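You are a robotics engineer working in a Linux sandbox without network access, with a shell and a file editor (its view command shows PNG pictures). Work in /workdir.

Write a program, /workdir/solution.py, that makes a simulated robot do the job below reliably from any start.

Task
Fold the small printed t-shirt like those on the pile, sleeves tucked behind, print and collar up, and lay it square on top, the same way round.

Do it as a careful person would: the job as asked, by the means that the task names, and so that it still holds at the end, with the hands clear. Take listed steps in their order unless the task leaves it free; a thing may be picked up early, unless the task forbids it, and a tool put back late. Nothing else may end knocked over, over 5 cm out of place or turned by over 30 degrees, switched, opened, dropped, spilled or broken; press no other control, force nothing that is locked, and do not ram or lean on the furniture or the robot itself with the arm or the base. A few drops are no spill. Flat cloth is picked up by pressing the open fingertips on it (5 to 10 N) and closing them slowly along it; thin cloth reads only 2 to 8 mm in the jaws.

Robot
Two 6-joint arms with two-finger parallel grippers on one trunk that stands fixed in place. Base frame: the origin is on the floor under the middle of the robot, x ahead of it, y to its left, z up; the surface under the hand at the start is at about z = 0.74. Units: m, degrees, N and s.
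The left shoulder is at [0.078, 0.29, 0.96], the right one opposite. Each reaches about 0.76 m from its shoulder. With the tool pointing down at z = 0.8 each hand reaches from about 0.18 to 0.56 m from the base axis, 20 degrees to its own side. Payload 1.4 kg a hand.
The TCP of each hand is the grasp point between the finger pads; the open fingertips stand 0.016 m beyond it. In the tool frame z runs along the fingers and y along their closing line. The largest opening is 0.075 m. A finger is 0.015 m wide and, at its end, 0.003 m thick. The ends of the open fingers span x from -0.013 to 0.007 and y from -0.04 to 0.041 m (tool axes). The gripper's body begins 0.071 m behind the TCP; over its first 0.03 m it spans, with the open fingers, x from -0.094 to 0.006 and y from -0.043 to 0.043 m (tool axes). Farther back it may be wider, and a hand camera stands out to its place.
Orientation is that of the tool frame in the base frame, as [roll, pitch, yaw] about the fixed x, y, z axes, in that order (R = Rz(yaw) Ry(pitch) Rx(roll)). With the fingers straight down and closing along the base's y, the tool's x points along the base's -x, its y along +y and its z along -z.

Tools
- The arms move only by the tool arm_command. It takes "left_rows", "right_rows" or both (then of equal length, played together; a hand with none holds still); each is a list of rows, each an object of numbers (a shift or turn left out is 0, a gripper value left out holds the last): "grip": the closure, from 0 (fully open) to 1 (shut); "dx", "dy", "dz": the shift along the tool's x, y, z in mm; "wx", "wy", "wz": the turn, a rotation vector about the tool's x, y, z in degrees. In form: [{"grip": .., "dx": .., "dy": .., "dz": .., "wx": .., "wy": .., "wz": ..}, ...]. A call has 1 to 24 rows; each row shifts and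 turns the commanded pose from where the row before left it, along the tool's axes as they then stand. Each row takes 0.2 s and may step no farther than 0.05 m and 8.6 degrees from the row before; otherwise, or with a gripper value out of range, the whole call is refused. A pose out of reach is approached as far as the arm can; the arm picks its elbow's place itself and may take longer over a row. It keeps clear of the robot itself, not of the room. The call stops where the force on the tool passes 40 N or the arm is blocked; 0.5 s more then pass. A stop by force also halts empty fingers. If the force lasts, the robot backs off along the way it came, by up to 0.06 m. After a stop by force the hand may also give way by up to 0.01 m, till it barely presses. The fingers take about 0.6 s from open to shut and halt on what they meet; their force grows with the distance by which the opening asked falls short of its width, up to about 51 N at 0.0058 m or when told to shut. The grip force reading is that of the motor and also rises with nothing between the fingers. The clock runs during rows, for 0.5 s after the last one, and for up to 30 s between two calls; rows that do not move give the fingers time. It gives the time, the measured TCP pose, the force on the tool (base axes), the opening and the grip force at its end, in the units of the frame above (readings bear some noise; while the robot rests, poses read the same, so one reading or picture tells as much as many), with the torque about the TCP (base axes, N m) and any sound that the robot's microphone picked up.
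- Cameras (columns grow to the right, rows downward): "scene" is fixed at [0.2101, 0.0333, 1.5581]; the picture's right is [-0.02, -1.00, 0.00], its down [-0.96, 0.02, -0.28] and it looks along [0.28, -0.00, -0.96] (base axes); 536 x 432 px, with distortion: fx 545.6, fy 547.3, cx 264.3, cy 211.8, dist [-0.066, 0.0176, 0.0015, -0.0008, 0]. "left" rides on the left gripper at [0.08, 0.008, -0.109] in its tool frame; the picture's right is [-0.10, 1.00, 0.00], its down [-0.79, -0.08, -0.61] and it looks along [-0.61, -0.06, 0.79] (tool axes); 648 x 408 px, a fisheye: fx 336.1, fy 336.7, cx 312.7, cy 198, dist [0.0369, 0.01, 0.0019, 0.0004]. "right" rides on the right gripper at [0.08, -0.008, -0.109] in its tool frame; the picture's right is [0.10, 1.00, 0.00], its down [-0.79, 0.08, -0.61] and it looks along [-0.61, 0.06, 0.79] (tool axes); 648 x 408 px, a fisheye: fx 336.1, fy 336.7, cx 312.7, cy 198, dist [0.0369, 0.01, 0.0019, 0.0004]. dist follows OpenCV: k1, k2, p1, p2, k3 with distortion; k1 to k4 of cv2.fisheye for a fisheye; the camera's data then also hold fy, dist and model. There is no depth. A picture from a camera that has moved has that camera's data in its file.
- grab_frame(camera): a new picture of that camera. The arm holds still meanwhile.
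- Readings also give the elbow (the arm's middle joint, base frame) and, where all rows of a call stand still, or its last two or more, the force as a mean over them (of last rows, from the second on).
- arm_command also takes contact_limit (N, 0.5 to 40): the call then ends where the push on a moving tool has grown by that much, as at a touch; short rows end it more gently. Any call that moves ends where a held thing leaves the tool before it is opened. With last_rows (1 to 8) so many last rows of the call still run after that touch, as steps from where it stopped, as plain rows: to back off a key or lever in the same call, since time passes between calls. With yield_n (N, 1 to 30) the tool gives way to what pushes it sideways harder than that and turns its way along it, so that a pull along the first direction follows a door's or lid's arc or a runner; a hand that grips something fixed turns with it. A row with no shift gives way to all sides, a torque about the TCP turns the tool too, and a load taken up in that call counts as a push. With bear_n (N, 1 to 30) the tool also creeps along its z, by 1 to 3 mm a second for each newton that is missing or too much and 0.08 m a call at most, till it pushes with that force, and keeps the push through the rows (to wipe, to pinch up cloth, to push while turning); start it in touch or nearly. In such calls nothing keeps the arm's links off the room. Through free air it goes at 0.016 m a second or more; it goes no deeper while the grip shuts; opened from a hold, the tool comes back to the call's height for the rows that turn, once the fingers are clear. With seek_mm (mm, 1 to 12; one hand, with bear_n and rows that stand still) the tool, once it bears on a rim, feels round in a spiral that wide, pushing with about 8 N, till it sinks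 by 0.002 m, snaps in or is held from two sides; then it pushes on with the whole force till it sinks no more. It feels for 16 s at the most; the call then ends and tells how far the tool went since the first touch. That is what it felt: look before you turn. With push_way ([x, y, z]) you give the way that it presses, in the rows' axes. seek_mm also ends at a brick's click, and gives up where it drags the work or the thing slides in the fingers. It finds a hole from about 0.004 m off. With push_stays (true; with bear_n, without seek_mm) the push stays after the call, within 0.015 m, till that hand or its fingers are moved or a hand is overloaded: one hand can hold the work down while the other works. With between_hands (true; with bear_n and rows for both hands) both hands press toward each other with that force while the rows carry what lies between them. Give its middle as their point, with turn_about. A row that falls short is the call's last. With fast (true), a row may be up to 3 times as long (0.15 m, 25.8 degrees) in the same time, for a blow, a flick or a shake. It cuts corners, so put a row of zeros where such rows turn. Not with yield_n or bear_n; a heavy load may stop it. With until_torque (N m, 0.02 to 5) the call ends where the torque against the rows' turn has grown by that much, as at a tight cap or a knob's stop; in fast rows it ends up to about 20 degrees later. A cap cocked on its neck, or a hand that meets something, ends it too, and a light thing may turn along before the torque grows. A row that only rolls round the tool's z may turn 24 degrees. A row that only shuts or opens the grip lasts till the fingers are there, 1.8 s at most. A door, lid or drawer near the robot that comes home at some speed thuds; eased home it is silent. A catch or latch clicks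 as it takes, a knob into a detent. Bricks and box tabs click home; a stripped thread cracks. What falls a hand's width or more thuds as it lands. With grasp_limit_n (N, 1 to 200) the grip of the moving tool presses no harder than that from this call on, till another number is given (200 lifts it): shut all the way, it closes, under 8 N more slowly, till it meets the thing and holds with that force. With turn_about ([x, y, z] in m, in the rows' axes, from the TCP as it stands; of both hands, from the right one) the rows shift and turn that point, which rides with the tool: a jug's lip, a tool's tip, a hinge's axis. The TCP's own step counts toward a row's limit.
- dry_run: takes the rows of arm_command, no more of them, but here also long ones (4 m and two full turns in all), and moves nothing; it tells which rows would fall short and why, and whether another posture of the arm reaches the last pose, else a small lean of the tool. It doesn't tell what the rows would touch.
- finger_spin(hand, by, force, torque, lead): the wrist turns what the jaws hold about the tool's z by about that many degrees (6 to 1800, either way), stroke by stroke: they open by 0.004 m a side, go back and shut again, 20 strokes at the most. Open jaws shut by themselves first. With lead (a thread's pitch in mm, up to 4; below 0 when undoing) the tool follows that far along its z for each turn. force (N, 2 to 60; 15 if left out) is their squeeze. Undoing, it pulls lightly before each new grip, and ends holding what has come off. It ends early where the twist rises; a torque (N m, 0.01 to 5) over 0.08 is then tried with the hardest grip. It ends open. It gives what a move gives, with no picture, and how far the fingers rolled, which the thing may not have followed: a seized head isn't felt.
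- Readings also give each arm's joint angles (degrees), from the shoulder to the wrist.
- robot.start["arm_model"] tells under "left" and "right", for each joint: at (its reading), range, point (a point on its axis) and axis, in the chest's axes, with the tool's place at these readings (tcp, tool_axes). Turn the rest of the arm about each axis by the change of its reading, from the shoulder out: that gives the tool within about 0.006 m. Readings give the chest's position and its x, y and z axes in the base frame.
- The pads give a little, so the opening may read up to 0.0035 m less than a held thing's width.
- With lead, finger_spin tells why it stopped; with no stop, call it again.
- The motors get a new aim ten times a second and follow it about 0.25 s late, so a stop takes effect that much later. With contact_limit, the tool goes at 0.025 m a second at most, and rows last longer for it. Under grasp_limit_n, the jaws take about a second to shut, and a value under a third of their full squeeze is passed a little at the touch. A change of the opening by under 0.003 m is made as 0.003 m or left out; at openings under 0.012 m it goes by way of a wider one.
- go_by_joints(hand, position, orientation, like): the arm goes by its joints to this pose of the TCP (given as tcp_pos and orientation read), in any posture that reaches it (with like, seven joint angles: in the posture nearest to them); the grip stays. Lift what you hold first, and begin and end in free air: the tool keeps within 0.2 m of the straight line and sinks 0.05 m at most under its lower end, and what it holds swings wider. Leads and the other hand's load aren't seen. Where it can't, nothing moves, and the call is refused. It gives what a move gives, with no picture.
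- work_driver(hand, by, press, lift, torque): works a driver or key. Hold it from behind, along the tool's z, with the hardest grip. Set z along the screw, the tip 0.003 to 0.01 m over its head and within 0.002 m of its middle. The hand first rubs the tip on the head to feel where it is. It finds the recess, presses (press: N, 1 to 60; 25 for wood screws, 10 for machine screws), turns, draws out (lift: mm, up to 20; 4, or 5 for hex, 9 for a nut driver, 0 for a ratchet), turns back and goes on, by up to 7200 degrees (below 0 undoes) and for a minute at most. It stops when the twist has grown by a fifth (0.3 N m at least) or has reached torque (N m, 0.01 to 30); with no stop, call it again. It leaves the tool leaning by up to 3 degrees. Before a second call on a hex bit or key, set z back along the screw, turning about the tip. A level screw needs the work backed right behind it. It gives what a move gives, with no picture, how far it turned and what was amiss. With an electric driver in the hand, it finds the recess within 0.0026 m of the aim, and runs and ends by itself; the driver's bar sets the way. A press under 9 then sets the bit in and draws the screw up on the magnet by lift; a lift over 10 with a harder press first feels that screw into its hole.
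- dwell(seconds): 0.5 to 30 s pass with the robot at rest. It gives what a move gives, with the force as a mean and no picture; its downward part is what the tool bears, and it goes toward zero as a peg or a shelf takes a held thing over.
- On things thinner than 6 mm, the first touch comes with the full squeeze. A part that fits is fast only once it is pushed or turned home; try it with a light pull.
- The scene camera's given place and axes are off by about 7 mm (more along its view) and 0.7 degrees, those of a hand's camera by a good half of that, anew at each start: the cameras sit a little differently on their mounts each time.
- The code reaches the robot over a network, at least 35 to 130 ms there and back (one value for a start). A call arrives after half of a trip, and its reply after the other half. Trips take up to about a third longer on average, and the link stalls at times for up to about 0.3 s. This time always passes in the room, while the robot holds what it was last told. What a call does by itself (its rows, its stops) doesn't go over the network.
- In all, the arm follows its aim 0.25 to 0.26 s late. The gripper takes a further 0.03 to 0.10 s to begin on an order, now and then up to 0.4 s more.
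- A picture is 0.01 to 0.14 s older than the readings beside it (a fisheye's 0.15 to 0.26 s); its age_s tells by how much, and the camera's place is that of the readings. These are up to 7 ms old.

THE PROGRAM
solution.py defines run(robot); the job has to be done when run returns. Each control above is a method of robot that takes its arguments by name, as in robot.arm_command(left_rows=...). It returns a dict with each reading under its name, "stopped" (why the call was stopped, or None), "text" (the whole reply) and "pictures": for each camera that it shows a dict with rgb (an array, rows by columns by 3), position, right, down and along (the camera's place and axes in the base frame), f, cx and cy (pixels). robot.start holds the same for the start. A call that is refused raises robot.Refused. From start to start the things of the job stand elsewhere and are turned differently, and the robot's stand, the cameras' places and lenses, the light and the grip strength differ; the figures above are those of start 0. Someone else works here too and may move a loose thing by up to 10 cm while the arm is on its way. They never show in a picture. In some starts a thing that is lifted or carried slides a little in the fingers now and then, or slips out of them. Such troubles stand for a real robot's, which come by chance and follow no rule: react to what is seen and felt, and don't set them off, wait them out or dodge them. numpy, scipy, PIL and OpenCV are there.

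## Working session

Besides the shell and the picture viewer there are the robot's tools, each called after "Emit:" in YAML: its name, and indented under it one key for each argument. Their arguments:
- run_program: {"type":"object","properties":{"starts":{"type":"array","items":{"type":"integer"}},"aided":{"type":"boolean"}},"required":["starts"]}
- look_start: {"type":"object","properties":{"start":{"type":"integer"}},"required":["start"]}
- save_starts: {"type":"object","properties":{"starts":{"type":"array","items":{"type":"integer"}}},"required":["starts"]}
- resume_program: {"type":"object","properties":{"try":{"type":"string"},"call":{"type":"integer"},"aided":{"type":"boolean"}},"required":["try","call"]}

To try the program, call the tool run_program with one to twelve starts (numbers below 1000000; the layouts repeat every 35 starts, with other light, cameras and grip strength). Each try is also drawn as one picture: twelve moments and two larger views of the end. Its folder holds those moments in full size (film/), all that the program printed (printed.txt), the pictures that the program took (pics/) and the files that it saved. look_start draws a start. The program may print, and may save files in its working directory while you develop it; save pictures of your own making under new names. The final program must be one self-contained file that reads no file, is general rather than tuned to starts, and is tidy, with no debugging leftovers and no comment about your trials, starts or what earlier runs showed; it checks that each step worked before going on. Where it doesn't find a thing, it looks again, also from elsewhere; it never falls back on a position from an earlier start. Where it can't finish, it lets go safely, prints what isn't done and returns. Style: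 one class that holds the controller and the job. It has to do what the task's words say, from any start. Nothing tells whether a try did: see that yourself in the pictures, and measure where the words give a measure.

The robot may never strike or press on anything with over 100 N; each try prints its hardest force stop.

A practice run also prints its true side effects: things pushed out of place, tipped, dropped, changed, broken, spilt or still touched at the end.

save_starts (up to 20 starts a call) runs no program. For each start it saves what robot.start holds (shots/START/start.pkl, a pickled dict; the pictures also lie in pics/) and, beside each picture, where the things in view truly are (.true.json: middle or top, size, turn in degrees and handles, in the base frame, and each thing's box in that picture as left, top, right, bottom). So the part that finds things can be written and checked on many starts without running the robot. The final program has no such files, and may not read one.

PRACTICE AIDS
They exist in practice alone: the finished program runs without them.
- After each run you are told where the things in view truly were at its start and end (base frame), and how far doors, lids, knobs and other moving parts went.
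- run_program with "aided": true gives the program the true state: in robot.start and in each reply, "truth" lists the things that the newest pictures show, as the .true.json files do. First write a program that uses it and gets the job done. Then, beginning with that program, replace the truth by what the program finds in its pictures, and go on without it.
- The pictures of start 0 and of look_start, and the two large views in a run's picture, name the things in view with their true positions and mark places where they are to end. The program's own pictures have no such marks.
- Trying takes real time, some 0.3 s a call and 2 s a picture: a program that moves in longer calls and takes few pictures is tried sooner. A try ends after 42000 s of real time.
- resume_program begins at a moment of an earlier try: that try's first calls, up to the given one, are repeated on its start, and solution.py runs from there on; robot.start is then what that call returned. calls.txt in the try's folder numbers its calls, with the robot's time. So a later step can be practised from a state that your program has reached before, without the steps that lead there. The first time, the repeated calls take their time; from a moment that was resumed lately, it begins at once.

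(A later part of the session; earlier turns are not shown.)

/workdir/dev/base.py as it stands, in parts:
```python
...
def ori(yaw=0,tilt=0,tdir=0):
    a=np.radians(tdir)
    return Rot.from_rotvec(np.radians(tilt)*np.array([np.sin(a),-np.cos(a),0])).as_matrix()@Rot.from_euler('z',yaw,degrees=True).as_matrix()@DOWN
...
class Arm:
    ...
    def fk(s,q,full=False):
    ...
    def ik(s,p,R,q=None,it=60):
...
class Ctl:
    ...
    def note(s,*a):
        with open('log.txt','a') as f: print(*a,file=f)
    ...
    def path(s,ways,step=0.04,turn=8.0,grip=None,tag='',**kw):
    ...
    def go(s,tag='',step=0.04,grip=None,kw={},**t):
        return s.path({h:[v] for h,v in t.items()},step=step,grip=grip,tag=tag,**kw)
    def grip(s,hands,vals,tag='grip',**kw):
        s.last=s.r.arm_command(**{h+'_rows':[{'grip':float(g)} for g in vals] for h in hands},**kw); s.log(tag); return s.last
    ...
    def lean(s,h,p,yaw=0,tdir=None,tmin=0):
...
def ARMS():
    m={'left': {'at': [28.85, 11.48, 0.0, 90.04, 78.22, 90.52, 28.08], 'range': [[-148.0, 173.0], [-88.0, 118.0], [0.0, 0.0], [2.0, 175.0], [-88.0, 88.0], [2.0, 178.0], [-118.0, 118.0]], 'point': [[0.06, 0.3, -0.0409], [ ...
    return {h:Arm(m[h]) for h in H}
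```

```bash
cd /workdir; for d in $(ls -d runs/007*); do echo $d; cat $d/log.txt | grep -v -E "^(above|down|up|open)" | cut -c1-200; done
```

```text
runs/007_start1
/workdir/runs/007_start1
(0.045, 7, 'one', 0)
touch   t=2.6 r=22 | 0.346 0.139 0.757 e(-2 -5 11) Fz4.3 o45.0 g0 | 0.348 -0.080 0.758 e(0 -4 12) Fz5.8 o45.0 g0
bear    t=3.9 r=90 | 0.346 0.139 0.757 e(-2 -5 11) Fz6.4 o45.0 g0 | 0.348 -0.080 0.758 e(0 -4 12) Fz7.8 o45.0 g0
close   t=5.7 r=183 | 0.347 0.137 0.757 e(-1 -7 11) Fz9.0 o3.0 g57 | 0.351 -0.074 0.757 e(3 2 11) Fz7.5 o3.0 g60
lift    t=6.9 r=246 | 0.350 0.136 0.816 e(2 -8 -12) Fz-0.6 o3.0 g57 | 0.352 -0.072 0.812 e(4 4 -16) Fz-0.3 o2.7 g60
touch   t=12.2 r=364 | 0.469 0.136 0.757 e(1 -8 11) Fz6.5 o45.5 g0 | 0.469 -0.076 0.759 e(1 0 13) Fz2.2 o45.2 g0
bear    t=13.6 r=404 | 0.469 0.136 0.757 e(1 -8 11) Fz5.7 o45.5 g0 | 0.468 -0.076 0.758 e(0 0 12) Fz5.7 o45.2 g0
close   t=15.8 r=490 | 0.469 0.134 0.757 e(1 -10 11) Fz9.1 o3.2 g59 | 0.472 -0.072 0.758 e(4 4 12) Fz9.2 o3.0 g60
lift    t=17.1 r=542 | 0.467 0.134 0.805 e(-1 -11 -23) Fz-1.2 o3.2 g60 | 0.468 -0.074 0.795 e(0 2 -33) Fz-1.4 o3.0 g60
runs/007_start12
/workdir/runs/007_start12
(0.03, 10, 'one', 0)
touch   t=2.6 r=20 | 0.319 0.117 0.757 e(-5 -3 11) Fz5.6 o29.6 g0 | 0.323 -0.104 0.759 e(-1 -4 13) Fz4.5 o30.3 g0
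bear    t=4.0 r=86 | 0.319 0.117 0.757 e(-5 -3 11) Fz8.4 o29.6 g0 | 0.323 -0.104 0.758 e(-1 -4 12) Fz9.1 o30.3 g0
close   t=9.6 r=330 | 0.321 0.118 0.756 e(-3 -2 10) Fz11.8 o0.0 g39 | 0.325 -0.098 0.758 e(1 2 12) Fz10.9 o0.4 g2
lift    t=10.8 r=360 | 0.322 0.118 0.813 e(-2 -2 -15) Fz-0.6 o0.0 g38 | 0.324 -0.099 0.814 e(0 1 -14) Fz-0.1 o0.0 g0
touch   t=16.2 r=386 | 0.445 0.116 0.758 e(1 -4 12) Fz3.1 o30.0 g0 | 0.442 -0.098 0.758 e(-3 2 12) Fz2.7 o30.0 g0
bear    t=17.6 r=430 | 0.445 0.116 0.757 e(1 -4 11) Fz8.0 o30.0 g0 | 0.441 -0.098 0.757 e(-3 2 11) Fz8.5 o30.0 g0
close   t=23.2 r=726 | 0.446 0.118 0.756 e(2 -2 10) Fz11.3 o1.1 g2 | 0.444 -0.095 0.757 e(-1 5 11) Fz10.7 o4.1 g16
lift    t=24.4 r=823 | 0.440 0.120 0.789 e(-4 0 -39) Fz-0.7 o0.7 g0 | 0.438 -0.099 0.788 e(-7 1 -40) Fz-0.4 o4.1 g16
runs/007_start15
/workdir/runs/007_start15
(0.03, 7, 'ramp', 0)
touch   t=2.6 r=12 | 0.379 0.114 0.758 e(0 -2 12) Fz4.9 o29.6 g0 | 0.378 -0.101 0.758 e(-2 3 12) Fz5.8 o30.4 g0
bear    t=4.0 r=73 | 0.379 0.114 0.758 e(0 -2 12) Fz5.2 o29.6 g0 | 0.378 -0.101 0.758 e(-2 3 12) Fz6.3 o30.4 g0
close   t=11.2 r=441 | 0.380 0.112 0.758 e(1 -5 12) Fz8.3 o4.2 g17 | 0.379 -0.100 0.757 e(0 4 11) Fz7.9 o1.9 g49
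lift    t=12.3 r=491 | 0.382 0.111 0.810 e(3 -5 -18) Fz-0.4 o4.2 g17 | 0.380 -0.100 0.811 e(1 4 -17) Fz-1.0 o1.9 g50
touch   t=17.6 r=611 | 0.499 0.113 0.759 e(0 -3 13) Fz2.9 o30.0 g0 | 0.500 -0.101 0.758 e(1 3 12) Fz3.9 o30.0 g0
bear    t=19.0 r=691 | 0.499 0.113 0.758 e(0 -3 12) Fz4.3 o30.0 g0 | 0.500 -0.101 0.758 e(1 3 12) Fz6.5 o30.0 g0
close   t=25.8 r=1068 | 0.500 0.111 0.758 e(1 -6 12) Fz8.6 o4.6 g12 | 0.501 -0.102 0.757 e(2 2 11) Fz8.3 o1.5 g0
lift    t=27.5 r=1095 | 0.492 0.115 0.793 e(-7 -1 -35) Fz-1.3 o4.6 g12 | 0.497 -0.104 0.796 e(-2 0 -32) Fz-1.2 o0.0 g38
runs/007_start16
/workdir/runs/007_start16
(0.03, 7, 'limit', 0)
touch   t=2.5 r=18 | 0.404 0.148 0.758 e(1 -3 12) Fz6.4 o30.0 g0 | 0.400 -0.065 0.759 e(-3 5 13) Fz5.1 o30.4 g0
bear    t=3.9 r=77 | 0.404 0.148 0.758 e(1 -3 12) Fz7.4 o30.0 g0 | 0.400 -0.064 0.759 e(-3 5 13) Fz6.8 o30.4 g0
close   t=5.8 r=176 | 0.405 0.144 0.758 e(2 -7 12) Fz7.4 o3.4 g34 | 0.402 -0.060 0.758 e(-1 9 12) Fz9.7 o3.4 g26
lift    t=7.0 r=239 | 0.407 0.143 0.813 e(4 -8 -15) Fz0.4 o3.4 g33 | 0.406 -0.059 0.808 e(3 10 -20) Fz-0.5 o3.4 g25
      ! right hand OOR: row 3 (row 3: the arm can't take that pose from this posture; short by 0.031 m and 0.0 degrees)
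touch   t=12.1 r=361 | 0.529 0.146 0.760 e(6 -5 14) Fz1.1 o30.4 g0 | 0.487 -0.071 0.760 e(-36 -2 14) Fz5.3 o30.4 g0
bear    t=13.4 r=403 | 0.528 0.146 0.759 e(5 -5 13) Fz4.6 o30.4 g0 | 0.487 -0.071 0.759 e(-36 -2 13) Fz5.5 o30.4 g0
close   t=15.2 r=469 | 0.528 0.146 0.758 e(5 -5 12) Fz7.2 o3.6 g31 | 0.489 -0.069 0.758 e(-34 0 12) Fz7.5 o2.1 g59
lift    t=16.7 r=514 | 0.525 0.147 0.801 e(2 -4 -27) Fz-1.1 o3.6 g31 | 0.495 -0.067 0.823 e(-28 2 -5) Fz0.6 o2.3 g30
      ! right hand OOR: row 3 (row 3: joint 4 at its end (1 is at the shoulder); short by 0.01 m and 0.0 degrees)
      ! left hand OOR: row 2 (row 2: the arm can't take that pose from this posture; short by 0.01 m and 0.0 degrees) | right hand OOR: row 2 (row 2: joint 4 at its end (1 is at the shoulder); short b
runs/007_start19
/workdir/runs/007_start19
(0.03, 7, 'one', 30)
touch   t=3.3 r=24 | 0.499 0.100 0.769 e(6 -9 25) Fz3.6 o29.6 g0 | 0.497 -0.105 0.760 e(3 6 16) Fz1.8 o30.0 g0
      ! stopped in row 2 (left hand): the force on the tool passed its limit at 40 N (the readings are from after the stop); the commanded pose is now the measured one
bear    t=4.7 r=88 | 0.499 0.099 0.768 e(5 -10 24) Fz3.4 o29.6 g0 | 0.496 -0.105 0.759 e(3 6 16) Fz3.0 o30.0 g0
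close   t=10.4 r=389 | 0.507 0.093 0.767 e(13 -16 23) Fz8.0 o3.0 g22 | 0.507 -0.098 0.758 e(13 13 14) Fz8.1 o3.6 g17
lift    t=11.6 r=438 | 0.496 0.097 0.809 e(2 -12 -16) Fz-0.5 o3.0 g23 | 0.494 -0.101 0.801 e(0 10 -25) Fz-0.3 o3.6 g18
touch   t=17.1 r=555 | 0.625 0.098 0.768 e(11 -11 24) Fz3.3 o30.0 g0 | 0.622 -0.104 0.759 e(8 7 15) Fz3.7 o29.6 g0
bear    t=18.6 r=641 | 0.629 0.097 0.767 e(15 -12 24) Fz4.8 o30.0 g0 | 0.626 -0.103 0.759 e(12 8 15) Fz5.2 o29.6 g0
close   t=24.2 r=1008 | 0.634 0.093 0.766 e(20 -16 23) Fz8.1 o3.2 g17 | 0.632 -0.100 0.758 e(18 11 14) Fz8.5 o3.4 g22
lift    t=25.6 r=1038 | 0.609 0.099 0.776 e(-5 -10 -50) Fz-1.8 o3.2 g16 | 0.607 -0.106 0.768 e(-7 5 -57) Fz-1.5 o3.4 g23
runs/007_start2
/workdir/runs/007_start2
(0.03, 7, 'one', 0)
touch   t=2.6 r=17 | 0.412 0.113 0.758 e(-1 -2 12) Fz5.3 o29.4 g0 | 0.413 -0.101 0.758 e(0 4 12) Fz3.6 o30.1 g0
bear    t=3.9 r=83 | 0.412 0.113 0.758 e(-1 -2 12) Fz6.0 o29.4 g0 | 0.413 -0.101 0.757 e(0 4 11) Fz4.7 o30.1 g0
close   t=9.5 r=353 | 0.412 0.111 0.758 e(-1 -4 12) Fz8.4 o2.9 g53 | 0.415 -0.097 0.756 e(2 8 10) Fz8.2 o2.2 g6
lift    t=10.6 r=394 | 0.416 0.111 0.809 e(3 -5 -19) Fz0.0 o2.9 g53 | 0.413 -0.098 0.802 e(0 7 -26) Fz0.2 o2.2 g6
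      ! left hand OOR: row 3 (row 3: the arm can't take that pose from this posture; short by 0.021 m and 0.0 degrees) | right hand OOR: row 3 (row 3: the arm can't take that pose from this posture; s
touch   t=15.7 r=486 | 0.512 0.115 0.759 e(-21 0 13) Fz2.5 o30.1 g0 | 0.511 -0.098 0.778 e(-22 7 32) Fz12.3 o30.1 g0
bear    t=17.1 r=525 | 0.511 0.115 0.758 e(-22 0 12) Fz7.8 o30.1 g0 | 0.500 -0.103 0.758 e(-33 2 12) Fz2.5 o30.1 g0
close   t=22.6 r=877 | 0.512 0.114 0.757 e(-21 -1 11) Fz6.7 o2.9 g6 | 0.506 -0.100 0.756 e(-27 5 10) Fz8.3 o2.2 g18
lift    t=23.8 r=928 | 0.520 0.111 0.816 e(-13 -4 -13) Fz0.3 o2.6 g5 | 0.533 -0.090 0.785 e(0 15 -43) Fz-3.1 o2.2 g18
      ! left hand OOR: row 2 (row 2: joint 4 at its end (1 is at the shoulder); short by 0.01 m and 0.0 degrees) | right hand OOR: row 2 (row 2: joint 4 at its end (1 is at the shoulder); short by 0.0
runs/007_start21
/workdir/runs/007_start21
(0.03, 7, 'ramp', 45)
touch   t=3.0 r=14 | 0.453 0.081 0.756 e(7 -7 15) Fz3.3 o29.5 g0 | 0.458 -0.127 0.761 e(12 5 20) Fz5.4 o30.2 g0
bear    t=4.4 r=82 | 0.459 0.079 0.756 e(13 -9 14) Fz5.1 o29.5 g0 | 0.463 -0.125 0.761 e(17 7 19) Fz6.6 o30.2 g0
close   t=11.2 r=389 | 0.468 0.075 0.753 e(22 -12 12) Fz7.6 o0.0 g44 | 0.468 -0.125 0.760 e(22 7 19) Fz8.3 o4.0 g14
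lift    t=12.4 r=425 | 0.451 0.087 0.799 e(5 -1 -24) Fz0.4 o0.0 g44 | 0.450 -0.134 0.809 e(4 -2 -15) Fz0.5 o4.0 g14
touch   t=17.6 r=525 | 0.581 0.082 0.755 e(15 -6 14) Fz5.5 o29.9 g0 | 0.578 -0.127 0.761 e(12 5 20) Fz7.7 o29.9 g0
bear    t=18.9 r=569 | 0.584 0.080 0.754 e(18 -8 13) Fz6.8 o29.9 g0 | 0.581 -0.126 0.761 e(16 6 19) Fz6.7 o29.9 g0
close   t=26.3 r=1010 | 0.591 0.077 0.753 e(26 -11 12) Fz8.1 o2.9 g9 | 0.589 -0.124 0.760 e(23 8 18) Fz8.4 o3.6 g14
lift    t=27.5 r=1031 | 0.571 0.084 0.782 e(5 -4 -42) Fz-0.7 o2.9 g8 | 0.571 -0.129 0.794 e(5 4 -29) Fz-0.7 o3.6 g15
runs/007_start24
/workdir/runs/007_start24
(0.02, 7, 'ramp', 30)
touch   t=2.9 r=22 | 0.457 0.140 0.764 e(9 -8 20) Fz6.2 o20.4 g0 | 0.444 -0.068 0.754 e(-4 4 10) Fz0.6 o19.6 g0
bear    t=4.3 r=69 | 0.461 0.139 0.763 e(13 -9 20) Fz7.0 o20.4 g0 | 0.452 -0.063 0.750 e(4 9 7) Fz3.3 o19.6 g0
close   t=12.4 r=370 | 0.467 0.137 0.764 e(19 -11 20) Fz6.1 o0.0 g43 | 0.467 -0.058 0.747 e(19 14 4) Fz8.0 o0.0 g44
lift    t=13.6 r=400 | 0.448 0.146 0.813 e(0 -2 -13) Fz-0.7 o0.0 g44 | 0.449 -0.071 0.792 e(1 1 -34) Fz-0.7 o0.0 g43
touch   t=19.2 r=428 | 0.575 0.146 0.765 e(7 -2 21) Fz5.0 o19.9 g0 | 0.584 -0.067 0.749 e(16 6 5) Fz5.9 o19.9 g0
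bear    t=20.6 r=472 | 0.579 0.145 0.764 e(11 -3 20) Fz6.8 o19.9 g0 | 0.587 -0.065 0.749 e(19 7 5) Fz7.0 o19.9 g0
close   t=23.5 r=608 | 0.585 0.142 0.764 e(17 -6 20) Fz8.0 o1.7 g57 | 0.593 -0.063 0.747 e(25 9 3) Fz9.2 o0.8 g56
lift    t=25.1 r=743 | 0.562 0.150 0.788 e(-6 2 -38) Fz-1.9 o1.7 g57 | 0.566 -0.074 0.765 e(-2 -2 -60) Fz-2.0 o0.0 g43
      ! stopped in row 3 (right hand): the held thing left the tool; the commanded pose is now the measured one
runs/007_start29
/workdir/runs/007_start29
(0.014, 7, 'one', 0)
touch   t=2.6 r=12 | 0.385 0.134 0.759 e(-1 -5 13) Fz2.9 o14.0 g0 | 0.386 -0.083 0.758 e(0 -2 12) Fz5.6 o14.4 g0
bear    t=4.0 r=72 | 0.385 0.134 0.758 e(-1 -5 12) Fz7.2 o14.0 g0 | 0.386 -0.083 0.757 e(0 -2 11) Fz6.1 o14.0 g0
close   t=9.5 r=326 | 0.386 0.133 0.758 e(0 -6 12) Fz7.3 o0.0 g2 | 0.386 -0.081 0.757 e(0 0 11) Fz8.6 o0.0 g43
lift    t=10.7 r=363 | 0.385 0.133 0.814 e(-1 -6 -14) Fz-0.2 o0.0 g0 | 0.387 -0.082 0.811 e(1 -1 -17) Fz0.3 o0.0 g43
      ! right hand OOR: row 3 (row 3: the arm can't take that pose from this posture; short by 0.007 m and 0.0 degrees)
touch   t=15.8 r=396 | 0.507 0.133 0.761 e(1 -6 15) Fz0.1 o14.0 g0 | 0.496 -0.079 0.766 e(-10 2 20) Fz0.3 o14.0 g0
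      ! stopped in row 2 (right hand): the force on the tool passed its limit at 40 N (the readings are from after the stop); the commanded pose is now the measured one
bear    t=17.1 r=435 | 0.507 0.133 0.761 e(1 -6 15) Fz1.0 o14.0 g0 | 0.495 -0.080 0.760 e(-11 1 14) Fz0.7 o14.0 g0
close   t=21.1 r=559 | 0.510 0.132 0.758 e(4 -8 12) Fz6.9 o0.0 g43 | 0.496 -0.080 0.758 e(-10 1 12) Fz7.8 o0.0 g42
lift    t=22.2 r=632 | 0.503 0.133 0.787 e(-3 -6 -41) Fz-1.0 o0.0 g43 | 0.497 -0.079 0.798 e(-9 2 -30) Fz0.4 o0.0 g43
      ! right hand OOR: row 3 (row 3: the arm can't take that pose from this posture; short by 0.029 m and 0.0 degrees)
      ! right hand OOR: row 2 (row 2: joint 4 at its end (1 is at the shoulder); short by 0.011 m and 0.0 degrees)
runs/007_start30
/workdir/runs/007_start30
(0.03, 7, 'after', 0)
touch   t=2.7 r=13 | 0.335 0.126 0.758 e(-3 -6 12) Fz6.3 o30.3 g0 | 0.334 -0.089 0.760 e(-4 -1 14) Fz4.6 o30.3 g0
bear    t=4.1 r=79 | 0.335 0.126 0.758 e(-3 -6 12) Fz8.3 o30.3 g0 | 0.334 -0.089 0.760 e(-4 -1 14) Fz6.6 o30.3 g0
close   t=9.7 r=412 | 0.336 0.123 0.758 e(-2 -9 12) Fz9.6 o2.4 g9 | 0.336 -0.085 0.759 e(-2 3 13) Fz9.6 o3.3 g9
lift    t=10.9 r=455 | 0.338 0.123 0.815 e(0 -9 -13) Fz-0.2 o2.1 g8 | 0.340 -0.083 0.815 e(2 5 -13) Fz0.0 o3.0 g6
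touch   t=16.1 r=522 | 0.458 0.125 0.759 e(0 -7 13) Fz3.4 o30.3 g0 | 0.457 -0.085 0.760 e(-1 3 14) Fz3.1 o30.0 g0
bear    t=17.5 r=563 | 0.458 0.125 0.758 e(0 -7 12) Fz6.4 o30.0 g0 | 0.457 -0.085 0.759 e(-1 3 13) Fz5.8 o30.0 g0
close   t=18.5 r=650 | 0.460 0.126 0.758 e(2 -6 12) Fz8.5 o1.8 g52 | 0.459 -0.082 0.759 e(1 6 13) Fz7.7 o3.0 g52
lift    t=19.7 r=715 | 0.456 0.127 0.801 e(-2 -5 -27) Fz0.6 o1.8 g51 | 0.458 -0.083 0.796 e(-1 5 -32) Fz-1.1 o3.0 g52
runs/007_start6
/workdir/runs/007_start6
(0.02, 7, 'one', 0)
touch   t=3.0 r=20 | 0.380 0.111 0.758 e(-1 -2 12) Fz5.9 o20.3 g0 | 0.380 -0.107 0.758 e(-1 0 12) Fz3.3 o20.3 g0
bear    t=4.5 r=92 | 0.380 0.111 0.758 e(-1 -2 12) Fz6.4 o20.3 g0 | 0.380 -0.107 0.757 e(-1 0 11) Fz5.7 o20.3 g0
close   t=10.1 r=351 | 0.381 0.109 0.757 e(0 -4 11) Fz7.6 o1.7 g3 | 0.381 -0.104 0.757 e(0 3 11) Fz8.3 o2.3 g6
lift    t=11.7 r=395 | 0.378 0.112 0.811 e(-4 -1 -17) Fz-0.6 o0.0 g45 | 0.376 -0.108 0.813 e(-5 -1 -15) Fz-2.0 o1.2 g60
      ! stopped in row 3 (left hand): the held thing left the tool; the commanded pose is now the measured one
touch   t=17.5 r=468 | 0.503 0.109 0.759 e(2 -4 13) Fz3.9 o20.0 g0 | 0.497 -0.102 0.759 e(-4 5 13) Fz2.1 o20.3 g0
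      ! stopped in row 2 (left hand): the force on the tool passed its limit at 40 N (the readings are from after the stop); the commanded pose is now the measured one
bear    t=19.0 r=506 | 0.503 0.109 0.759 e(2 -4 13) Fz2.6 o20.0 g0 | 0.499 -0.102 0.758 e(-2 5 12) Fz4.9 o20.3 g0
close   t=24.6 r=845 | 0.504 0.108 0.757 e(3 -5 11) Fz8.2 o0.6 g0 | 0.498 -0.101 0.757 e(-3 6 11) Fz8.3 o2.3 g7
lift    t=25.9 r=913 | 0.502 0.110 0.794 e(1 -3 -34) Fz-0.6 o0.3 g0 | 0.493 -0.104 0.792 e(-8 3 -36) Fz-1.3 o2.3 g7
runs/007_start7
/workdir/runs/007_start7
(0.03, 4, 'one', 0)
touch   t=2.8 r=12 | 0.367 0.136 0.757 e(-2 -4 11) Fz8.4 o30.5 g0 | 0.368 -0.076 0.759 e(-1 4 13) Fz5.0 o30.5 g0
bear    t=4.3 r=71 | 0.367 0.137 0.758 e(-2 -4 12) Fz6.3 o30.5 g0 | 0.368 -0.076 0.759 e(-1 4 13) Fz5.7 o30.5 g0
close   t=9.9 r=377 | 0.367 0.135 0.757 e(-2 -5 11) Fz4.9 o4.1 g18 | 0.369 -0.074 0.759 e(0 6 13) Fz5.5 o3.2 g16
lift    t=11.1 r=428 | 0.371 0.134 0.819 e(2 -6 -9) Fz-1.2 o3.8 g18 | 0.370 -0.074 0.819 e(1 6 -9) Fz-0.9 o3.0 g15
touch   t=16.7 r=526 | 0.489 0.135 0.760 e(0 -5 14) Fz1.4 o30.0 g0 | 0.491 -0.076 0.763 e(2 4 17) Fz0.5 o30.0 g0
bear    t=18.1 r=564 | 0.490 0.134 0.758 e(1 -6 12) Fz5.4 o30.0 g0 | 0.493 -0.075 0.759 e(4 5 13) Fz3.2 o30.0 g0
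close   t=19.1 r=642 | 0.491 0.132 0.757 e(2 -8 11) Fz5.6 o1.9 g51 | 0.493 -0.073 0.758 e(5 7 12) Fz5.8 o3.5 g51
lift    t=20.3 r=702 | 0.489 0.134 0.799 e(0 -7 -29) Fz-0.4 o1.9 g51 | 0.502 -0.068 0.828 e(13 12 0) Fz-0.2 o3.5 g51
```

```bash
cd /workdir; cat runs/007_start1/log.txt | tail -n +3 | cut -c1-120 | head -12; python3 - <<'E'
import glob,cv2,numpy as np,os
lut=(255*(np.arange(256)/255)**0.6).astype('u1'); ims=[]
for s in [1,16,2,7,30,15,12,6,19,21,24,29]:
    fs=sorted(glob.glob(f'runs/007_start{s}/pics/*.png'))[3:7]
    for f in fs:
        im=lut[cv2.imread(f)][40:260,200:430].copy(); cv2.putText(im,str(s),(4,16),0,0.5,(0,255,0),1); ims.append(im)
cv2.imwrite('dev/sheet.png',np.vstack([np.hstack(ims[r:r+8]) for r in range(0,48,8)]))
E
```

```text
above   t=1.6 r=4 | 0.345 0.139 0.803 e(-3 -5 5) Fz0.5 o45.0 g0 | 0.338 -0.087 0.800 e(-10 -11 2) Fz-0.3 o45.0 g0
touch   t=2.6 r=22 | 0.346 0.139 0.757 e(-2 -5 11) Fz4.3 o45.0 g0 | 0.348 -0.080 0.758 e(0 -4 12) Fz5.8 o45.0 g0
bear    t=3.9 r=90 | 0.346 0.139 0.757 e(-2 -5 11) Fz6.4 o45.0 g0 | 0.348 -0.080 0.758 e(0 -4 12) Fz7.8 o45.0 g0
close   t=5.7 r=183 | 0.347 0.137 0.757 e(-1 -7 11) Fz9.0 o3.0 g57 | 0.351 -0.074 0.757 e(3 2 11) Fz7.5 o3.0 g60
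lift    t=6.9 r=246 | 0.350 0.136 0.816 e(2 -8 -12) Fz-0.6 o3.0 g57 | 0.352 -0.072 0.812 e(4 4 -16) Fz-0.3 o2.7 g60
down    t=8.1 r=301 | 0.348 0.136 0.793 e(0 -8 5) Fz0.2 o3.0 g58 | 0.349 -0.072 0.792 e(1 4 4) Fz1.0 o2.7 g60
open    t=9.1 r=333 | 0.351 0.138 0.790 e(3 -6 2) Fz0.4 o45.5 g0 | 0.351 -0.073 0.789 e(3 3 1) Fz0.9 o45.2 g0
up      t=10.1 r=351 | 0.349 0.141 0.835 e(1 -3 -13) Fz-0.6 o45.5 g0 | 0.346 -0.077 0.830 e(-2 -1 -18) Fz-0.5 o45.2 g0
above   t=11.2 r=354 | 0.474 0.134 0.798 e(6 -10 0) Fz0.0 o45.5 g0 | 0.473 -0.074 0.797 e(5 2 -1) Fz0.5 o45.2 g0
touch   t=12.2 r=364 | 0.469 0.136 0.757 e(1 -8 11) Fz6.5 o45.5 g0 | 0.469 -0.076 0.759 e(1 0 13) Fz2.2 o45.2 g0
bear    t=13.6 r=404 | 0.469 0.136 0.757 e(1 -8 11) Fz5.7 o45.5 g0 | 0.468 -0.076 0.758 e(0 0 12) Fz5.7 o45.2 g0
close   t=15.8 r=490 | 0.469 0.134 0.757 e(1 -10 11) Fz9.1 o3.2 g59 | 0.472 -0.072 0.758 e(4 4 12) Fz9.2 o3.0 g60
```

View /workdir/dev/sheet.png

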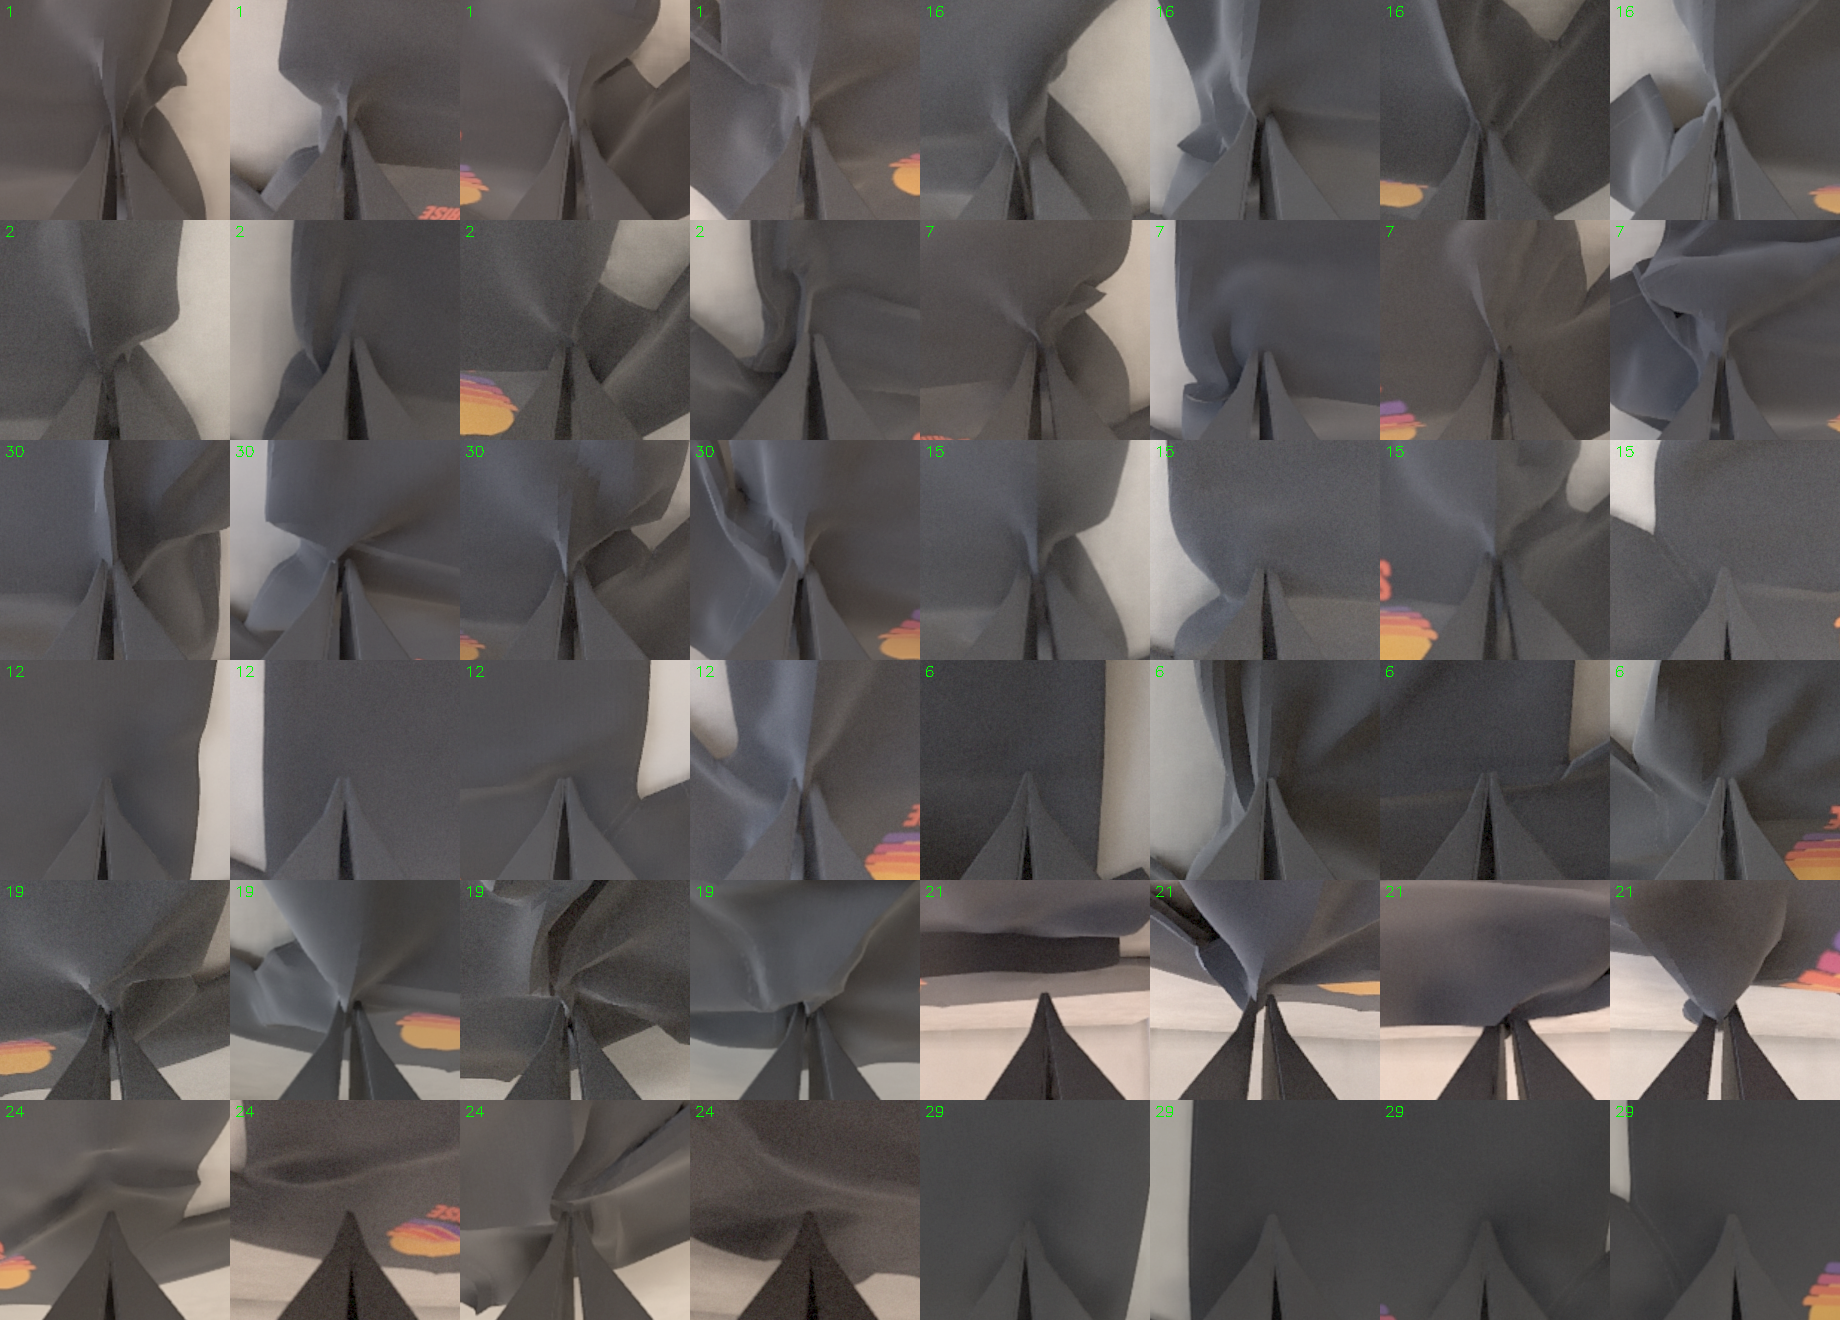

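```bash
cd /workdir; cat > dev/p4.py <<'E'
def run(robot):
    import os,json
    c=Ctl(robot); rng=np.random.default_rng(1)
    # near limits
    for z in (0.745,0.80,0.85,0.9,1.0):
      for y in (0.1,0.3):
        out=[]
        for yaw,tilt in ((0,0),(0,-20),(-60,0),(-90,0),(45,0)):
            R=ori(yaw,tilt,0); keep=c.cmd['left']
            poses=[(np.array([0.36,y,0.95]),R),(np.array([0.36,y,z]),R)]+[(np.array([x,y,z]),R) for x in np.arange(0.30,0.09,-0.01)]
            rows=c.rows('left',poses); c.cmd['left']=keep
            r=robot.dry_run(left_rows=rows)
            if z==0.745 and y==0.1 and yaw==0 and tilt==0: c.note(r)
            import re
            m=re.search(r'row (\d+): ([^;]*)',r['text'])
            out.append('%d/%d: '%(yaw,tilt)+('%.2f %s'%(0.30-0.01*(int(m.group(1))-3),m.group(2)[-14:]) if m else 'ok'))
        c.note('z',z,'y',y,out)
    for i in range(24):
        t={}
        for h,sg in zip(H,(1,-1)):
            p=np.array([rng.uniform(0.28,0.62),sg*rng.uniform(0.12,0.35),rng.uniform(0.88,1.1)])
            t[h]=(p,c.lean(h,p,rng.uniform(-30,30),tmin=rng.uniform(0,40)))
        c.go('rnd',**t)
        if i%4==0: c.grip(H,[0]*5,tag='wait')
        if i%4==2:
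            for k in range(3):
                d=rng.normal(size=3)*0.008
                c.go('small',**{h:(c.cmd[h][0]+d,c.cmd[h][1]) for h in H})
E
cat dev/base.py dev/p4.py > solution.py
```

```text
(no output)
```

Emit:
run_program:
  starts: [6,41,0]

```text
start 6: the program ran to its end; ended at 84 s after 98 calls; force stops 0; side effects: none; picture: runs/008_start6/film.png
truly, at the start (base frame, m): small printed t-shirt middle [0.481, 0.003, 0.742], its own corners (two of the hem, then the upper outer ends) [[0.251, 0.171, 0.742], [0.248, -0.162, 0.742], [0.594, -0.25, 0.743], [0.598, 0.254, 0.743]], the middle of its top edge [0.684, 0.002, 0.742], 100% lying open; folded printed t-shirt middle [0.334, -0.442, 0.792], turned -81.0 degrees; folded printed t-shirt middle [0.34, -0.443, 0.771], turned -80.0 degrees; folded printed t-shirt middle [0.345, -0.436, 0.75], turned -83.0 degrees
truly, at the end (base frame, m): small printed t-shirt middle [0.481, 0.003, 0.742], its own corners (two of the hem, then the upper outer ends) [[0.251, 0.171, 0.742], [0.248, -0.162, 0.742], [0.594, -0.25, 0.743], [0.598, 0.254, 0.743]], the middle of its top edge [0.684, 0.002, 0.742], 100% lying open; folded printed t-shirt middle [0.334, -0.442, 0.792], turned -81.0 degrees; folded printed t-shirt middle [0.345, -0.436, 0.75], turned -83.0 degrees; folded printed t-shirt middle [0.34, -0.443, 0.771], turned -80.0 degrees
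truly, parts that move: door lever turns from 0 (shut) to 40 (open) degrees: -0 at the start, -0 to -0 on the way, -0 at the end

start 41: the program ran to its end; ended at 83 s after 98 calls; force stops 0; side effects: none; picture: runs/008_start41/film.png
truly, at the start (base frame, m): small printed t-shirt middle [0.481, 0.003, 0.742], its own corners (two of the hem, then the upper outer ends) [[0.251, 0.171, 0.742], [0.248, -0.162, 0.742], [0.594, -0.25, 0.743], [0.598, 0.254, 0.743]], the middle of its top edge [0.684, 0.002, 0.742], 100% lying open; folded printed t-shirt middle [0.334, -0.442, 0.792], turned -81.0 degrees; folded printed t-shirt middle [0.34, -0.443, 0.771], turned -80.0 degrees; folded printed t-shirt middle [0.345, -0.436, 0.75], turned -83.0 degrees
truly, at the end (base frame, m): small printed t-shirt middle [0.481, 0.003, 0.742], its own corners (two of the hem, then the upper outer ends) [[0.251, 0.171, 0.742], [0.248, -0.162, 0.742], [0.594, -0.25, 0.743], [0.598, 0.254, 0.743]], the middle of its top edge [0.684, 0.002, 0.742], 100% lying open; folded printed t-shirt middle [0.334, -0.442, 0.792], turned -81.0 degrees; folded printed t-shirt middle [0.345, -0.436, 0.75], turned -83.0 degrees; folded printed t-shirt middle [0.34, -0.443, 0.771], turned -80.0 degrees
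truly, parts that move: door lever turns from 0 (shut) to 40 (open) degrees: -0 at the start, -0 to -0 on the way, -0 at the end

start 0: the program ran to its end; ended at 76 s after 98 calls; force stops 0; side effects: none; picture: runs/008_start0/film.png
truly, at the start (base frame, m): small printed t-shirt middle [0.454, 0.096, 0.742], its own corners (two of the hem, then the upper outer ends) [[0.226, 0.268, 0.742], [0.219, -0.065, 0.742], [0.563, -0.159, 0.743], [0.574, 0.346, 0.743]], the middle of its top edge [0.657, 0.092, 0.742], 100% lying open; folded printed t-shirt middle [0.435, -0.326, 0.792], turned -99.0 degrees; folded printed t-shirt middle [0.438, -0.339, 0.771], turned -98.0 degrees; folded printed t-shirt middle [0.444, -0.335, 0.75], turned -101.0 degrees
truly, at the end (base frame, m): small printed t-shirt middle [0.454, 0.096, 0.742], its own corners (two of the hem, then the upper outer ends) [[0.226, 0.268, 0.742], [0.219, -0.065, 0.742], [0.563, -0.159, 0.743], [0.574, 0.346, 0.743]], the middle of its top edge [0.657, 0.092, 0.742], 100% lying open; folded printed t-shirt middle [0.435, -0.326, 0.792], turned -99.0 degrees; folded printed t-shirt middle [0.438, -0.339, 0.771], turned -98.0 degrees; folded printed t-shirt middle [0.444, -0.335, 0.75], turned -101.0 degrees; banded t-shirt roll middle [0.472, -0.548, 0.76], turned -89.0 degrees
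```

```bash
cd /workdir; head -11 runs/008_start6/log.txt | cut -c1-900; cat > dev/fric.py <<'E'
import sys,json,glob,pickle,numpy as np
sys.path.insert(0,'dev'); from base import *
np.set_printoptions(precision=2,suppress=True,linewidth=160)
for d,st in (('runs/008_start6',6),('runs/008_start41',6),('runs/008_start0',0)):
    A=ARMS(); rec=[json.loads(l) for l in open(d+'/rec.jsonl')]
    for h in H:
        prev=None; E=[];D=[];tags=[];fk=[]
        for r in rec:
            q=np.radians(np.array(r[h]['q'])[[0,1,3,4,5,6]])
            qc,e=A[h].ik(np.array(r[h]['c']),np.array(r[h]['C']),q)
            fk.append(np.linalg.norm(A[h].fk(q)[0]-r[h]['p']))
            if prev is not None and e<1e-3: E.append(np.degrees(q-qc)); D.append(np.degrees(qc-prev)); tags.append(r['tag'])
            prev=qc
        E=np.array(E);D=np.array(D);tags=np.array(tags)
        print(d,h,'fk err',np.max(fk).round(4))
        big=(tags=='rnd')
        for nm,sg in (('+',1),('-',-1)):
            print('  ',nm,np.array([np.median(E[big&(sg*D[:,j]>6),j]) for j in range(6)]),'sd',np.array([np.std(E[big&(sg*D[:,j]>6),j]) for j in range(6)]))
        if st==0 and h=='left':
            for t,e,dd in list(zip(tags,E,D))[:18]: print(t,dd,e)
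E
python3 dev/fric.py
```

```text
{'stopped': None, 'text': "left hand would fall short: row 8, 9, 10, 11, 12, 13, 14, 15, 16, 17, 18, 19, 20, 21, 22, 23 (row 8: the arm would meet the robot's body; short by 0.009 m and 0.0 degrees; no clear posture reaches the last pose from here)", 'left hand would fall short': "row 8, 9, 10, 11, 12, 13, 14, 15, 16, 17, 18, 19, 20, 21, 22, 23 (row 8: the arm would meet the robot's body; short by 0.009 m and 0.0 degrees; no clear posture reaches the last pose from here)", 'pictures': {}}
z 0.745 y 0.1 ["0/0: 0.25 e robot's body", '0/-20: 0.32  the shoulder)', "-60/0: 0.21 e robot's body", "-90/0: 0.22 e robot's body", "45/0: 0.23 e robot's body"]
z 0.745 y 0.3 ["0/0: 0.25 e robot's body", '0/-20: 0.32  the shoulder)', "-60/0: 0.21 e robot's body", "-90/0: 0.22 e robot's body", "45/0: 0.23 e robot's body"]
z 0.8 y 0.1 ["0/0: 0.16 e robot's body", '0/-20: 0.32  the shoulder)', "-60/0: 0.21 e robot's body", "-90/0: 0.22 e robot's body", "45/0: 0.20 e robot's body"]
z 0.8 y 0.3 ["0/0: 0.21 e robot's body", '0/-20: 0.32  the shoulder)', "-60/0: 0.21 e robot's body", "-90/0: 0.22 e robot's body", "45/0: 0.20 e robot's body"]
z 0.85 y 0.1 ["0/0: 0.16 e robot's body", '0/-20: 0.32  the shoulder)', "-60/0: 0.20 e robot's body", "-90/0: 0.20 e robot's body", "45/0: 0.19 e robot's body"]
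z 0.85 y 0.3 ["0/0: 0.22 e robot's body", '0/-20: 0.32  the shoulder)', "-60/0: 0.20 e robot's body", "-90/0: 0.20 e robot's body", "45/0: 0.19 e robot's body"]
z 0.9 y 0.1 ['0/0: ok', '0/-20: 0.32  the shoulder)', '-60/0: ok', '-90/0: ok', '45/0: ok']
z 0.9 y 0.3 ["0/0: 0.21 e robot's body", '0/-20: 0.32  the shoulder)', "-60/0: 0.17 e robot's body", "-90/0: 0.18 e robot's body", "45/0: 0.15 e robot's body"]
z 1.0 y 0.1 ['0/0: ok', '0/-20: 0.32  the shoulder)', '-60/0: ok', '-90/0: ok', '45/0: ok']
z 1.0 y 0.3 ['0/0: 0.14  the shoulder)', '0/-20: 0.32  the shoulder)', '-60/0: 0.16  the shoulder)', '-90/0: 0.18  the shoulder)', '45/0: 0.15  the shoulder)']
runs/008_start6 left fk err 0.0008
   + [-0.14 -1.05 -0.91 -1.96   nan -1.22] sd [0.21 0.31 0.79 0.95  nan 0.2 ]
   - [0.43 0.69 1.29 1.96  nan 1.04] sd [0.24 1.05 0.37 1.69  nan 0.66]
runs/008_start6 right fk err 0.0007
   + [-0.22 -1.63 -0.76 -2.17   nan -1.7 ] sd [0.18 0.4  0.33 1.2   nan 0.57]
   - [0.38 0.86 1.7  1.98  nan 1.42] sd [0.17 0.82 0.83 1.11  nan 0.49]
runs/008_start41 left fk err 0.0009
   + [-0.27 -1.15 -1.03 -1.98   nan -1.58] sd [0.1  0.55 0.36 1.27  nan 0.5 ]
   - [0.23 0.59 1.62 2.4   nan 1.31] sd [0.26 0.94 0.93 1.78  nan 0.6 ]
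runs/008_start41 right fk err 0.0008
   + [-0.42 -1.67 -0.88 -2.62   nan -1.88] sd [0.25 0.35 0.33 1.48  nan 0.61]
   - [0.35 1.06 1.88 1.98  nan 1.3 ] sd [0.28 0.63 0.59 1.17  nan 0.57]
runs/008_start0 left fk err 0.0008
   + [-0.27 -0.98 -0.7  -2.41   nan -1.31] sd [0.3  0.64 0.91 0.79  nan 0.21]
   - [0.39 0.6  0.9  2.08  nan 1.34] sd [0.39 1.04 1.61 1.59  nan 0.65]
wait [-0.    0.01 -0.    0.   -0.    0.  ] [ 0.18 -0.87  0.4   1.33  1.07  0.8 ]
rnd [ 12.49  25.67 -51.87  26.57   0.03   2.88] [-0.22  0.26 -2.02 -1.63  0.64 -0.77]
rnd [  4.91 -30.76  49.98 -45.5   -2.13  17.3 ] [-0.13  1.93 -1.4   3.87  0.57 -1.77]
small [-2.32 -0.63  2.86 -2.14 -1.44 -1.82] [ 0.29  1.75 -0.77  1.6   1.21  0.75]
small [-2.24 -1.13  0.34  0.93 -1.36 -1.77] [ 0.23  1.79 -0.91 -0.03  1.37  1.12]
small [ 0.5   1.54  0.88 -2.45  0.3   0.4 ] [-0.18  0.24 -0.59  1.41  0.77  0.52]
rnd [ -0.2  -28.28   1.14  49.92   4.42 -25.14] [-0.07  0.83  0.77 -2.41 -1.05  1.56]
rnd [ -1.1   44.95 -49.97 -11.69   1.48 -25.5 ] [ 0.43 -0.73  0.53  0.48 -0.23  1.16]
wait [-0.    0.02 -0.04  0.02 -0.01 -0.  ] [ 0.43 -0.65  0.17  0.46 -0.22  0.76]
rnd [  9.81 -22.49  72.5  -46.68  -2.32  37.68] [-0.28  1.35 -0.43  1.34  0.79 -1.22]
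rnd [ -2.95   9.01   0.3  -60.52  -2.28  14.77] [ 0.47 -1.36  1.77  3.66 -0.03 -1.49]
small [ 0.51 -0.79 -0.5   1.27  0.49  0.09] [ 0.16 -0.57  1.27  0.29 -0.42 -0.78]
small [ 1.73  1.93 -0.33 -1.61  1.7   0.31] [-0.27 -1.31  1.4   1.4  -0.81 -0.79]
small [-0.95  1.66 -1.17 -0.48 -0.92 -0.19] [ 0.48 -1.37  1.57  1.28  0.31 -0.6 ]
rnd [  5.08  -9.94 -38.83 112.91   2.58 -39.99] [-0.2  -0.92  0.9  -2.73 -1.37  1.39]
rnd [-14.93 -21.54  30.53 -27.82   0.11   0.18] [ 0.13  0.91 -0.63  1.    0.11  0.4 ]
wait [-0.   -0.    0.01 -0.01 -0.    0.  ] [ 0.13  0.91 -0.54  0.8   0.11  0.4 ]
rnd [ 11.43  35.34  11.45 -92.11   1.17 -11.14] [-0.3  -1.23  2.11  4.71  0.64  1.34]
runs/008_start0 right fk err 0.001
   + [-0.46 -1.02 -1.12 -1.35   nan -1.71] sd [0.3  0.42 0.45 0.57  nan 0.72]
   - [0.2  1.23 0.55 1.58  nan 0.9 ] sd [0.16 0.89 0.89 0.94  nan 0.42]
numpy/_core/fromnumeric.py:3860: RuntimeWarning: Mean of empty slice.
  return _methods._mean(a, axis=axis, dtype=dtype,
numpy/_core/_methods.py:144: RuntimeWarning: invalid value encountered in scalar divide
  ret = ret.dtype.type(ret / rcount)
numpy/_core/_methods.py:222: RuntimeWarning: Degrees of freedom <= 0 for slice
  ret = _var(a, axis=axis, dtype=dtype, out=out, ddof=ddof,
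numpy/_core/_methods.py:180: RuntimeWarning: invalid value encountered in divide
  arrmean = um.true_divide(arrmean, div, out=arrmean,
numpy/_core/_methods.py:214: RuntimeWarning: invalid value encountered in scalar divide
  ret = ret.dtype.type(ret / rcount)
```

```bash
cd /workdir; cat > dev/stiff.py <<'E'
import sys,json,glob,pickle,numpy as np
sys.path.insert(0,'dev'); from base import *
np.set_printoptions(precision=2,suppress=True,linewidth=160)
A=ARMS()
def data(ds,tags,first=False):
    E=[];Tq=[];F=[]
    for d in ds:
      rec=[json.loads(l) for l in open(d+'/rec.jsonl')]
      if first: rec=rec[:2]
      for h in H:
        for r in rec:
            if r['tag'] not in tags: continue
            q=np.radians(np.array(r[h]['q'])[[0,1,3,4,5,6]])
            qc,e=A[h].ik(np.array(r[h]['c']),np.array(r[h]['C']),q)
            if e>1e-3: continue
            x,Q,P,ax=A[h].fk(q,True)
            tau=np.cross(ax,x-P)@np.array(r[h]['F'])+ax@np.array(r[h]['T'])
            E.append(q-qc);Tq.append(tau);F.append(r[h]['F'])
    return np.array(E),np.array(Tq),np.array(F)
E,T,F=data(glob.glob('runs/008_*'),('rnd','small','wait'))
for j in range(6):
    k=np.polyfit(E[:,j],T[:,j],1); print(j,k,np.corrcoef(E[:,j],T[:,j])[0,1].round(2),np.std(T[:,j]).round(2))
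E,T,F=data(glob.glob('runs/007_*'),('touch',),True)
for e,t,f in zip(np.degrees(E),T,F): print(e,t,f)
E
python3 dev/stiff.py
```

```text
0 [ 9.21 -0.01] 0.25 0.25
1 [-5.84  0.05] -0.31 0.4
2 [28.5  -0.06] 0.8 0.73
3 [-8.63  0.05] -0.47 0.55
4 [ 1.16 -0.  ] 0.14 0.1
5 [0.91 0.01] 0.36 0.05
[ 0.53 -1.03 -1.28  2.91 -0.6   0.72] [ 0.04 -1.27 -0.53  0.24 -0.1   0.03] [-0.2 -0.1  4.3]
[-0.81 -1.63 -0.28  2.31 -0.78 -1.11] [-0.48 -1.96 -0.97  0.23  0.13 -0.04] [ 1.  -0.9  5.8]
[ 0.24 -1.09 -1.25  2.53 -0.5   0.33] [-0.05 -2.19 -0.87  0.37 -0.15  0.01] [-0.5  0.3  6.4]
[ 0.46 -1.37 -0.57  2.14 -0.7   0.56] [ 0.39 -1.88 -0.7   0.35 -0.34 -0.  ] [-1.   0.4  5.1]
[ 0.34 -2.76 -1.43  2.69 -0.94  0.45] [ 0.09 -1.94 -1.55 -0.62 -0.02  0.04] [ 1.2 -0.7  3.6]
[ 0.28 -1.93 -0.73  1.9  -0.42  0.87] [ 0.31 -0.89 -0.58 -0.21 -0.06  0.02] [-0.2  0.6  1.8]
[ 0.21 -1.33 -0.57  1.98 -0.1   0.3 ] [ 0.26 -2.1  -1.09  0.11 -0.25  0.  ] [ 0.1 -0.7  5.3]
[ 0.53 -1.26 -0.74  1.68  0.3   0.72] [-0.03 -1.51 -0.87 -0.01 -0.12  0.05] [0.5 0.3 3.6]
[ 0.31 -1.45 -0.88  2.42  0.3   0.61] [ 0.27 -1.68 -0.72  0.24 -0.24  0.06] [-0.6 -0.6  4.9]
[ 0.23 -1.22 -0.99  2.61 -0.7   0.32] [ 0.43 -1.87 -0.67  0.44 -0.28  0.08] [-1.1  0.8  5.8]
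[ 0.17 -1.29 -0.81  2.5  -0.5   0.46] [-0.09 -1.92 -0.67  0.42 -0.09 -0.02] [-0.6  0.6  5.9]
[ 0.03 -1.35 -0.7   2.34 -0.39 -0.58] [ 0.11 -1.04 -0.36  0.27 -0.14  0.01] [-0.4  0.1  3.3]
[ 0.84 -1.37 -1.16  3.13 -0.6   0.94] [ 0.15 -2.01 -1.12  0.15 -0.2   0.1 ] [ 0.2 -0.9  6.3]
[-0.16 -2.1   0.16  2.64 -0.9  -0.47] [ 0.26 -1.42 -0.58  0.26 -0.27 -0.  ] [-0.6  0.4  4.6]
[ 0.09 -2.52 -0.82  0.87 -0.89  0.39] [ 0.2  -2.41 -1.4  -0.4  -0.05  0.05] [-0.5 -0.3  6.2]
[ 0.38 -1.54 -0.62  2.93 -0.67  0.86] [ 0.04 -0.18 -0.01  0.05  0.02 -0.03] [-0.3 -0.1  0.6]
[ 0.31 -1.32 -0.79  2.61 -0.7   0.41] [-0.03 -2.94 -1.59  0.14 -0.25  0.05] [ 0.5 -0.3  8.4]
[ 0.26 -1.42 -0.82  2.33 -0.6   0.66] [ 0.14 -1.63 -0.51  0.39 -0.23  0.01] [-1.  -0.2  5. ]
[ 0.07 -1.77 -0.8   0.97 -0.24  0.78] [ 0.37 -1.21 -0.51 -0.21  0.02 -0.  ] [-1.2 -0.3  3.3]
[-0.32 -2.51 -0.47 -0.15 -0.16  0.63] [ 0.1  -1.87 -0.76 -0.38  0.19 -0.06] [-1.4 -0.3  5.4]
[ 0.49 -1.29 -0.86  3.34 -0.6   0.79] [-0.04 -1.56 -0.58  0.35 -0.03  0.05] [-0.4  0.2  5.6]
[-0.4  -1.81 -0.46  3.16  0.1  -0.81] [-0.51 -1.09 -0.06  0.53  0.19 -0.11] [-0.3 -2.2  4.5]
[ 0.48 -1.26 -1.03  2.59 -0.5   0.77] [-0.1  -0.67  0.11  0.5  -0.02 -0.01] [-1.1  0.8  2.9]
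[-0.32 -1.42 -0.37  1.98 -0.49 -0.73] [-0.21 -2.08 -0.95  0.22 -0.01 -0.06] [ 0.2 -0.6  5.6]
```

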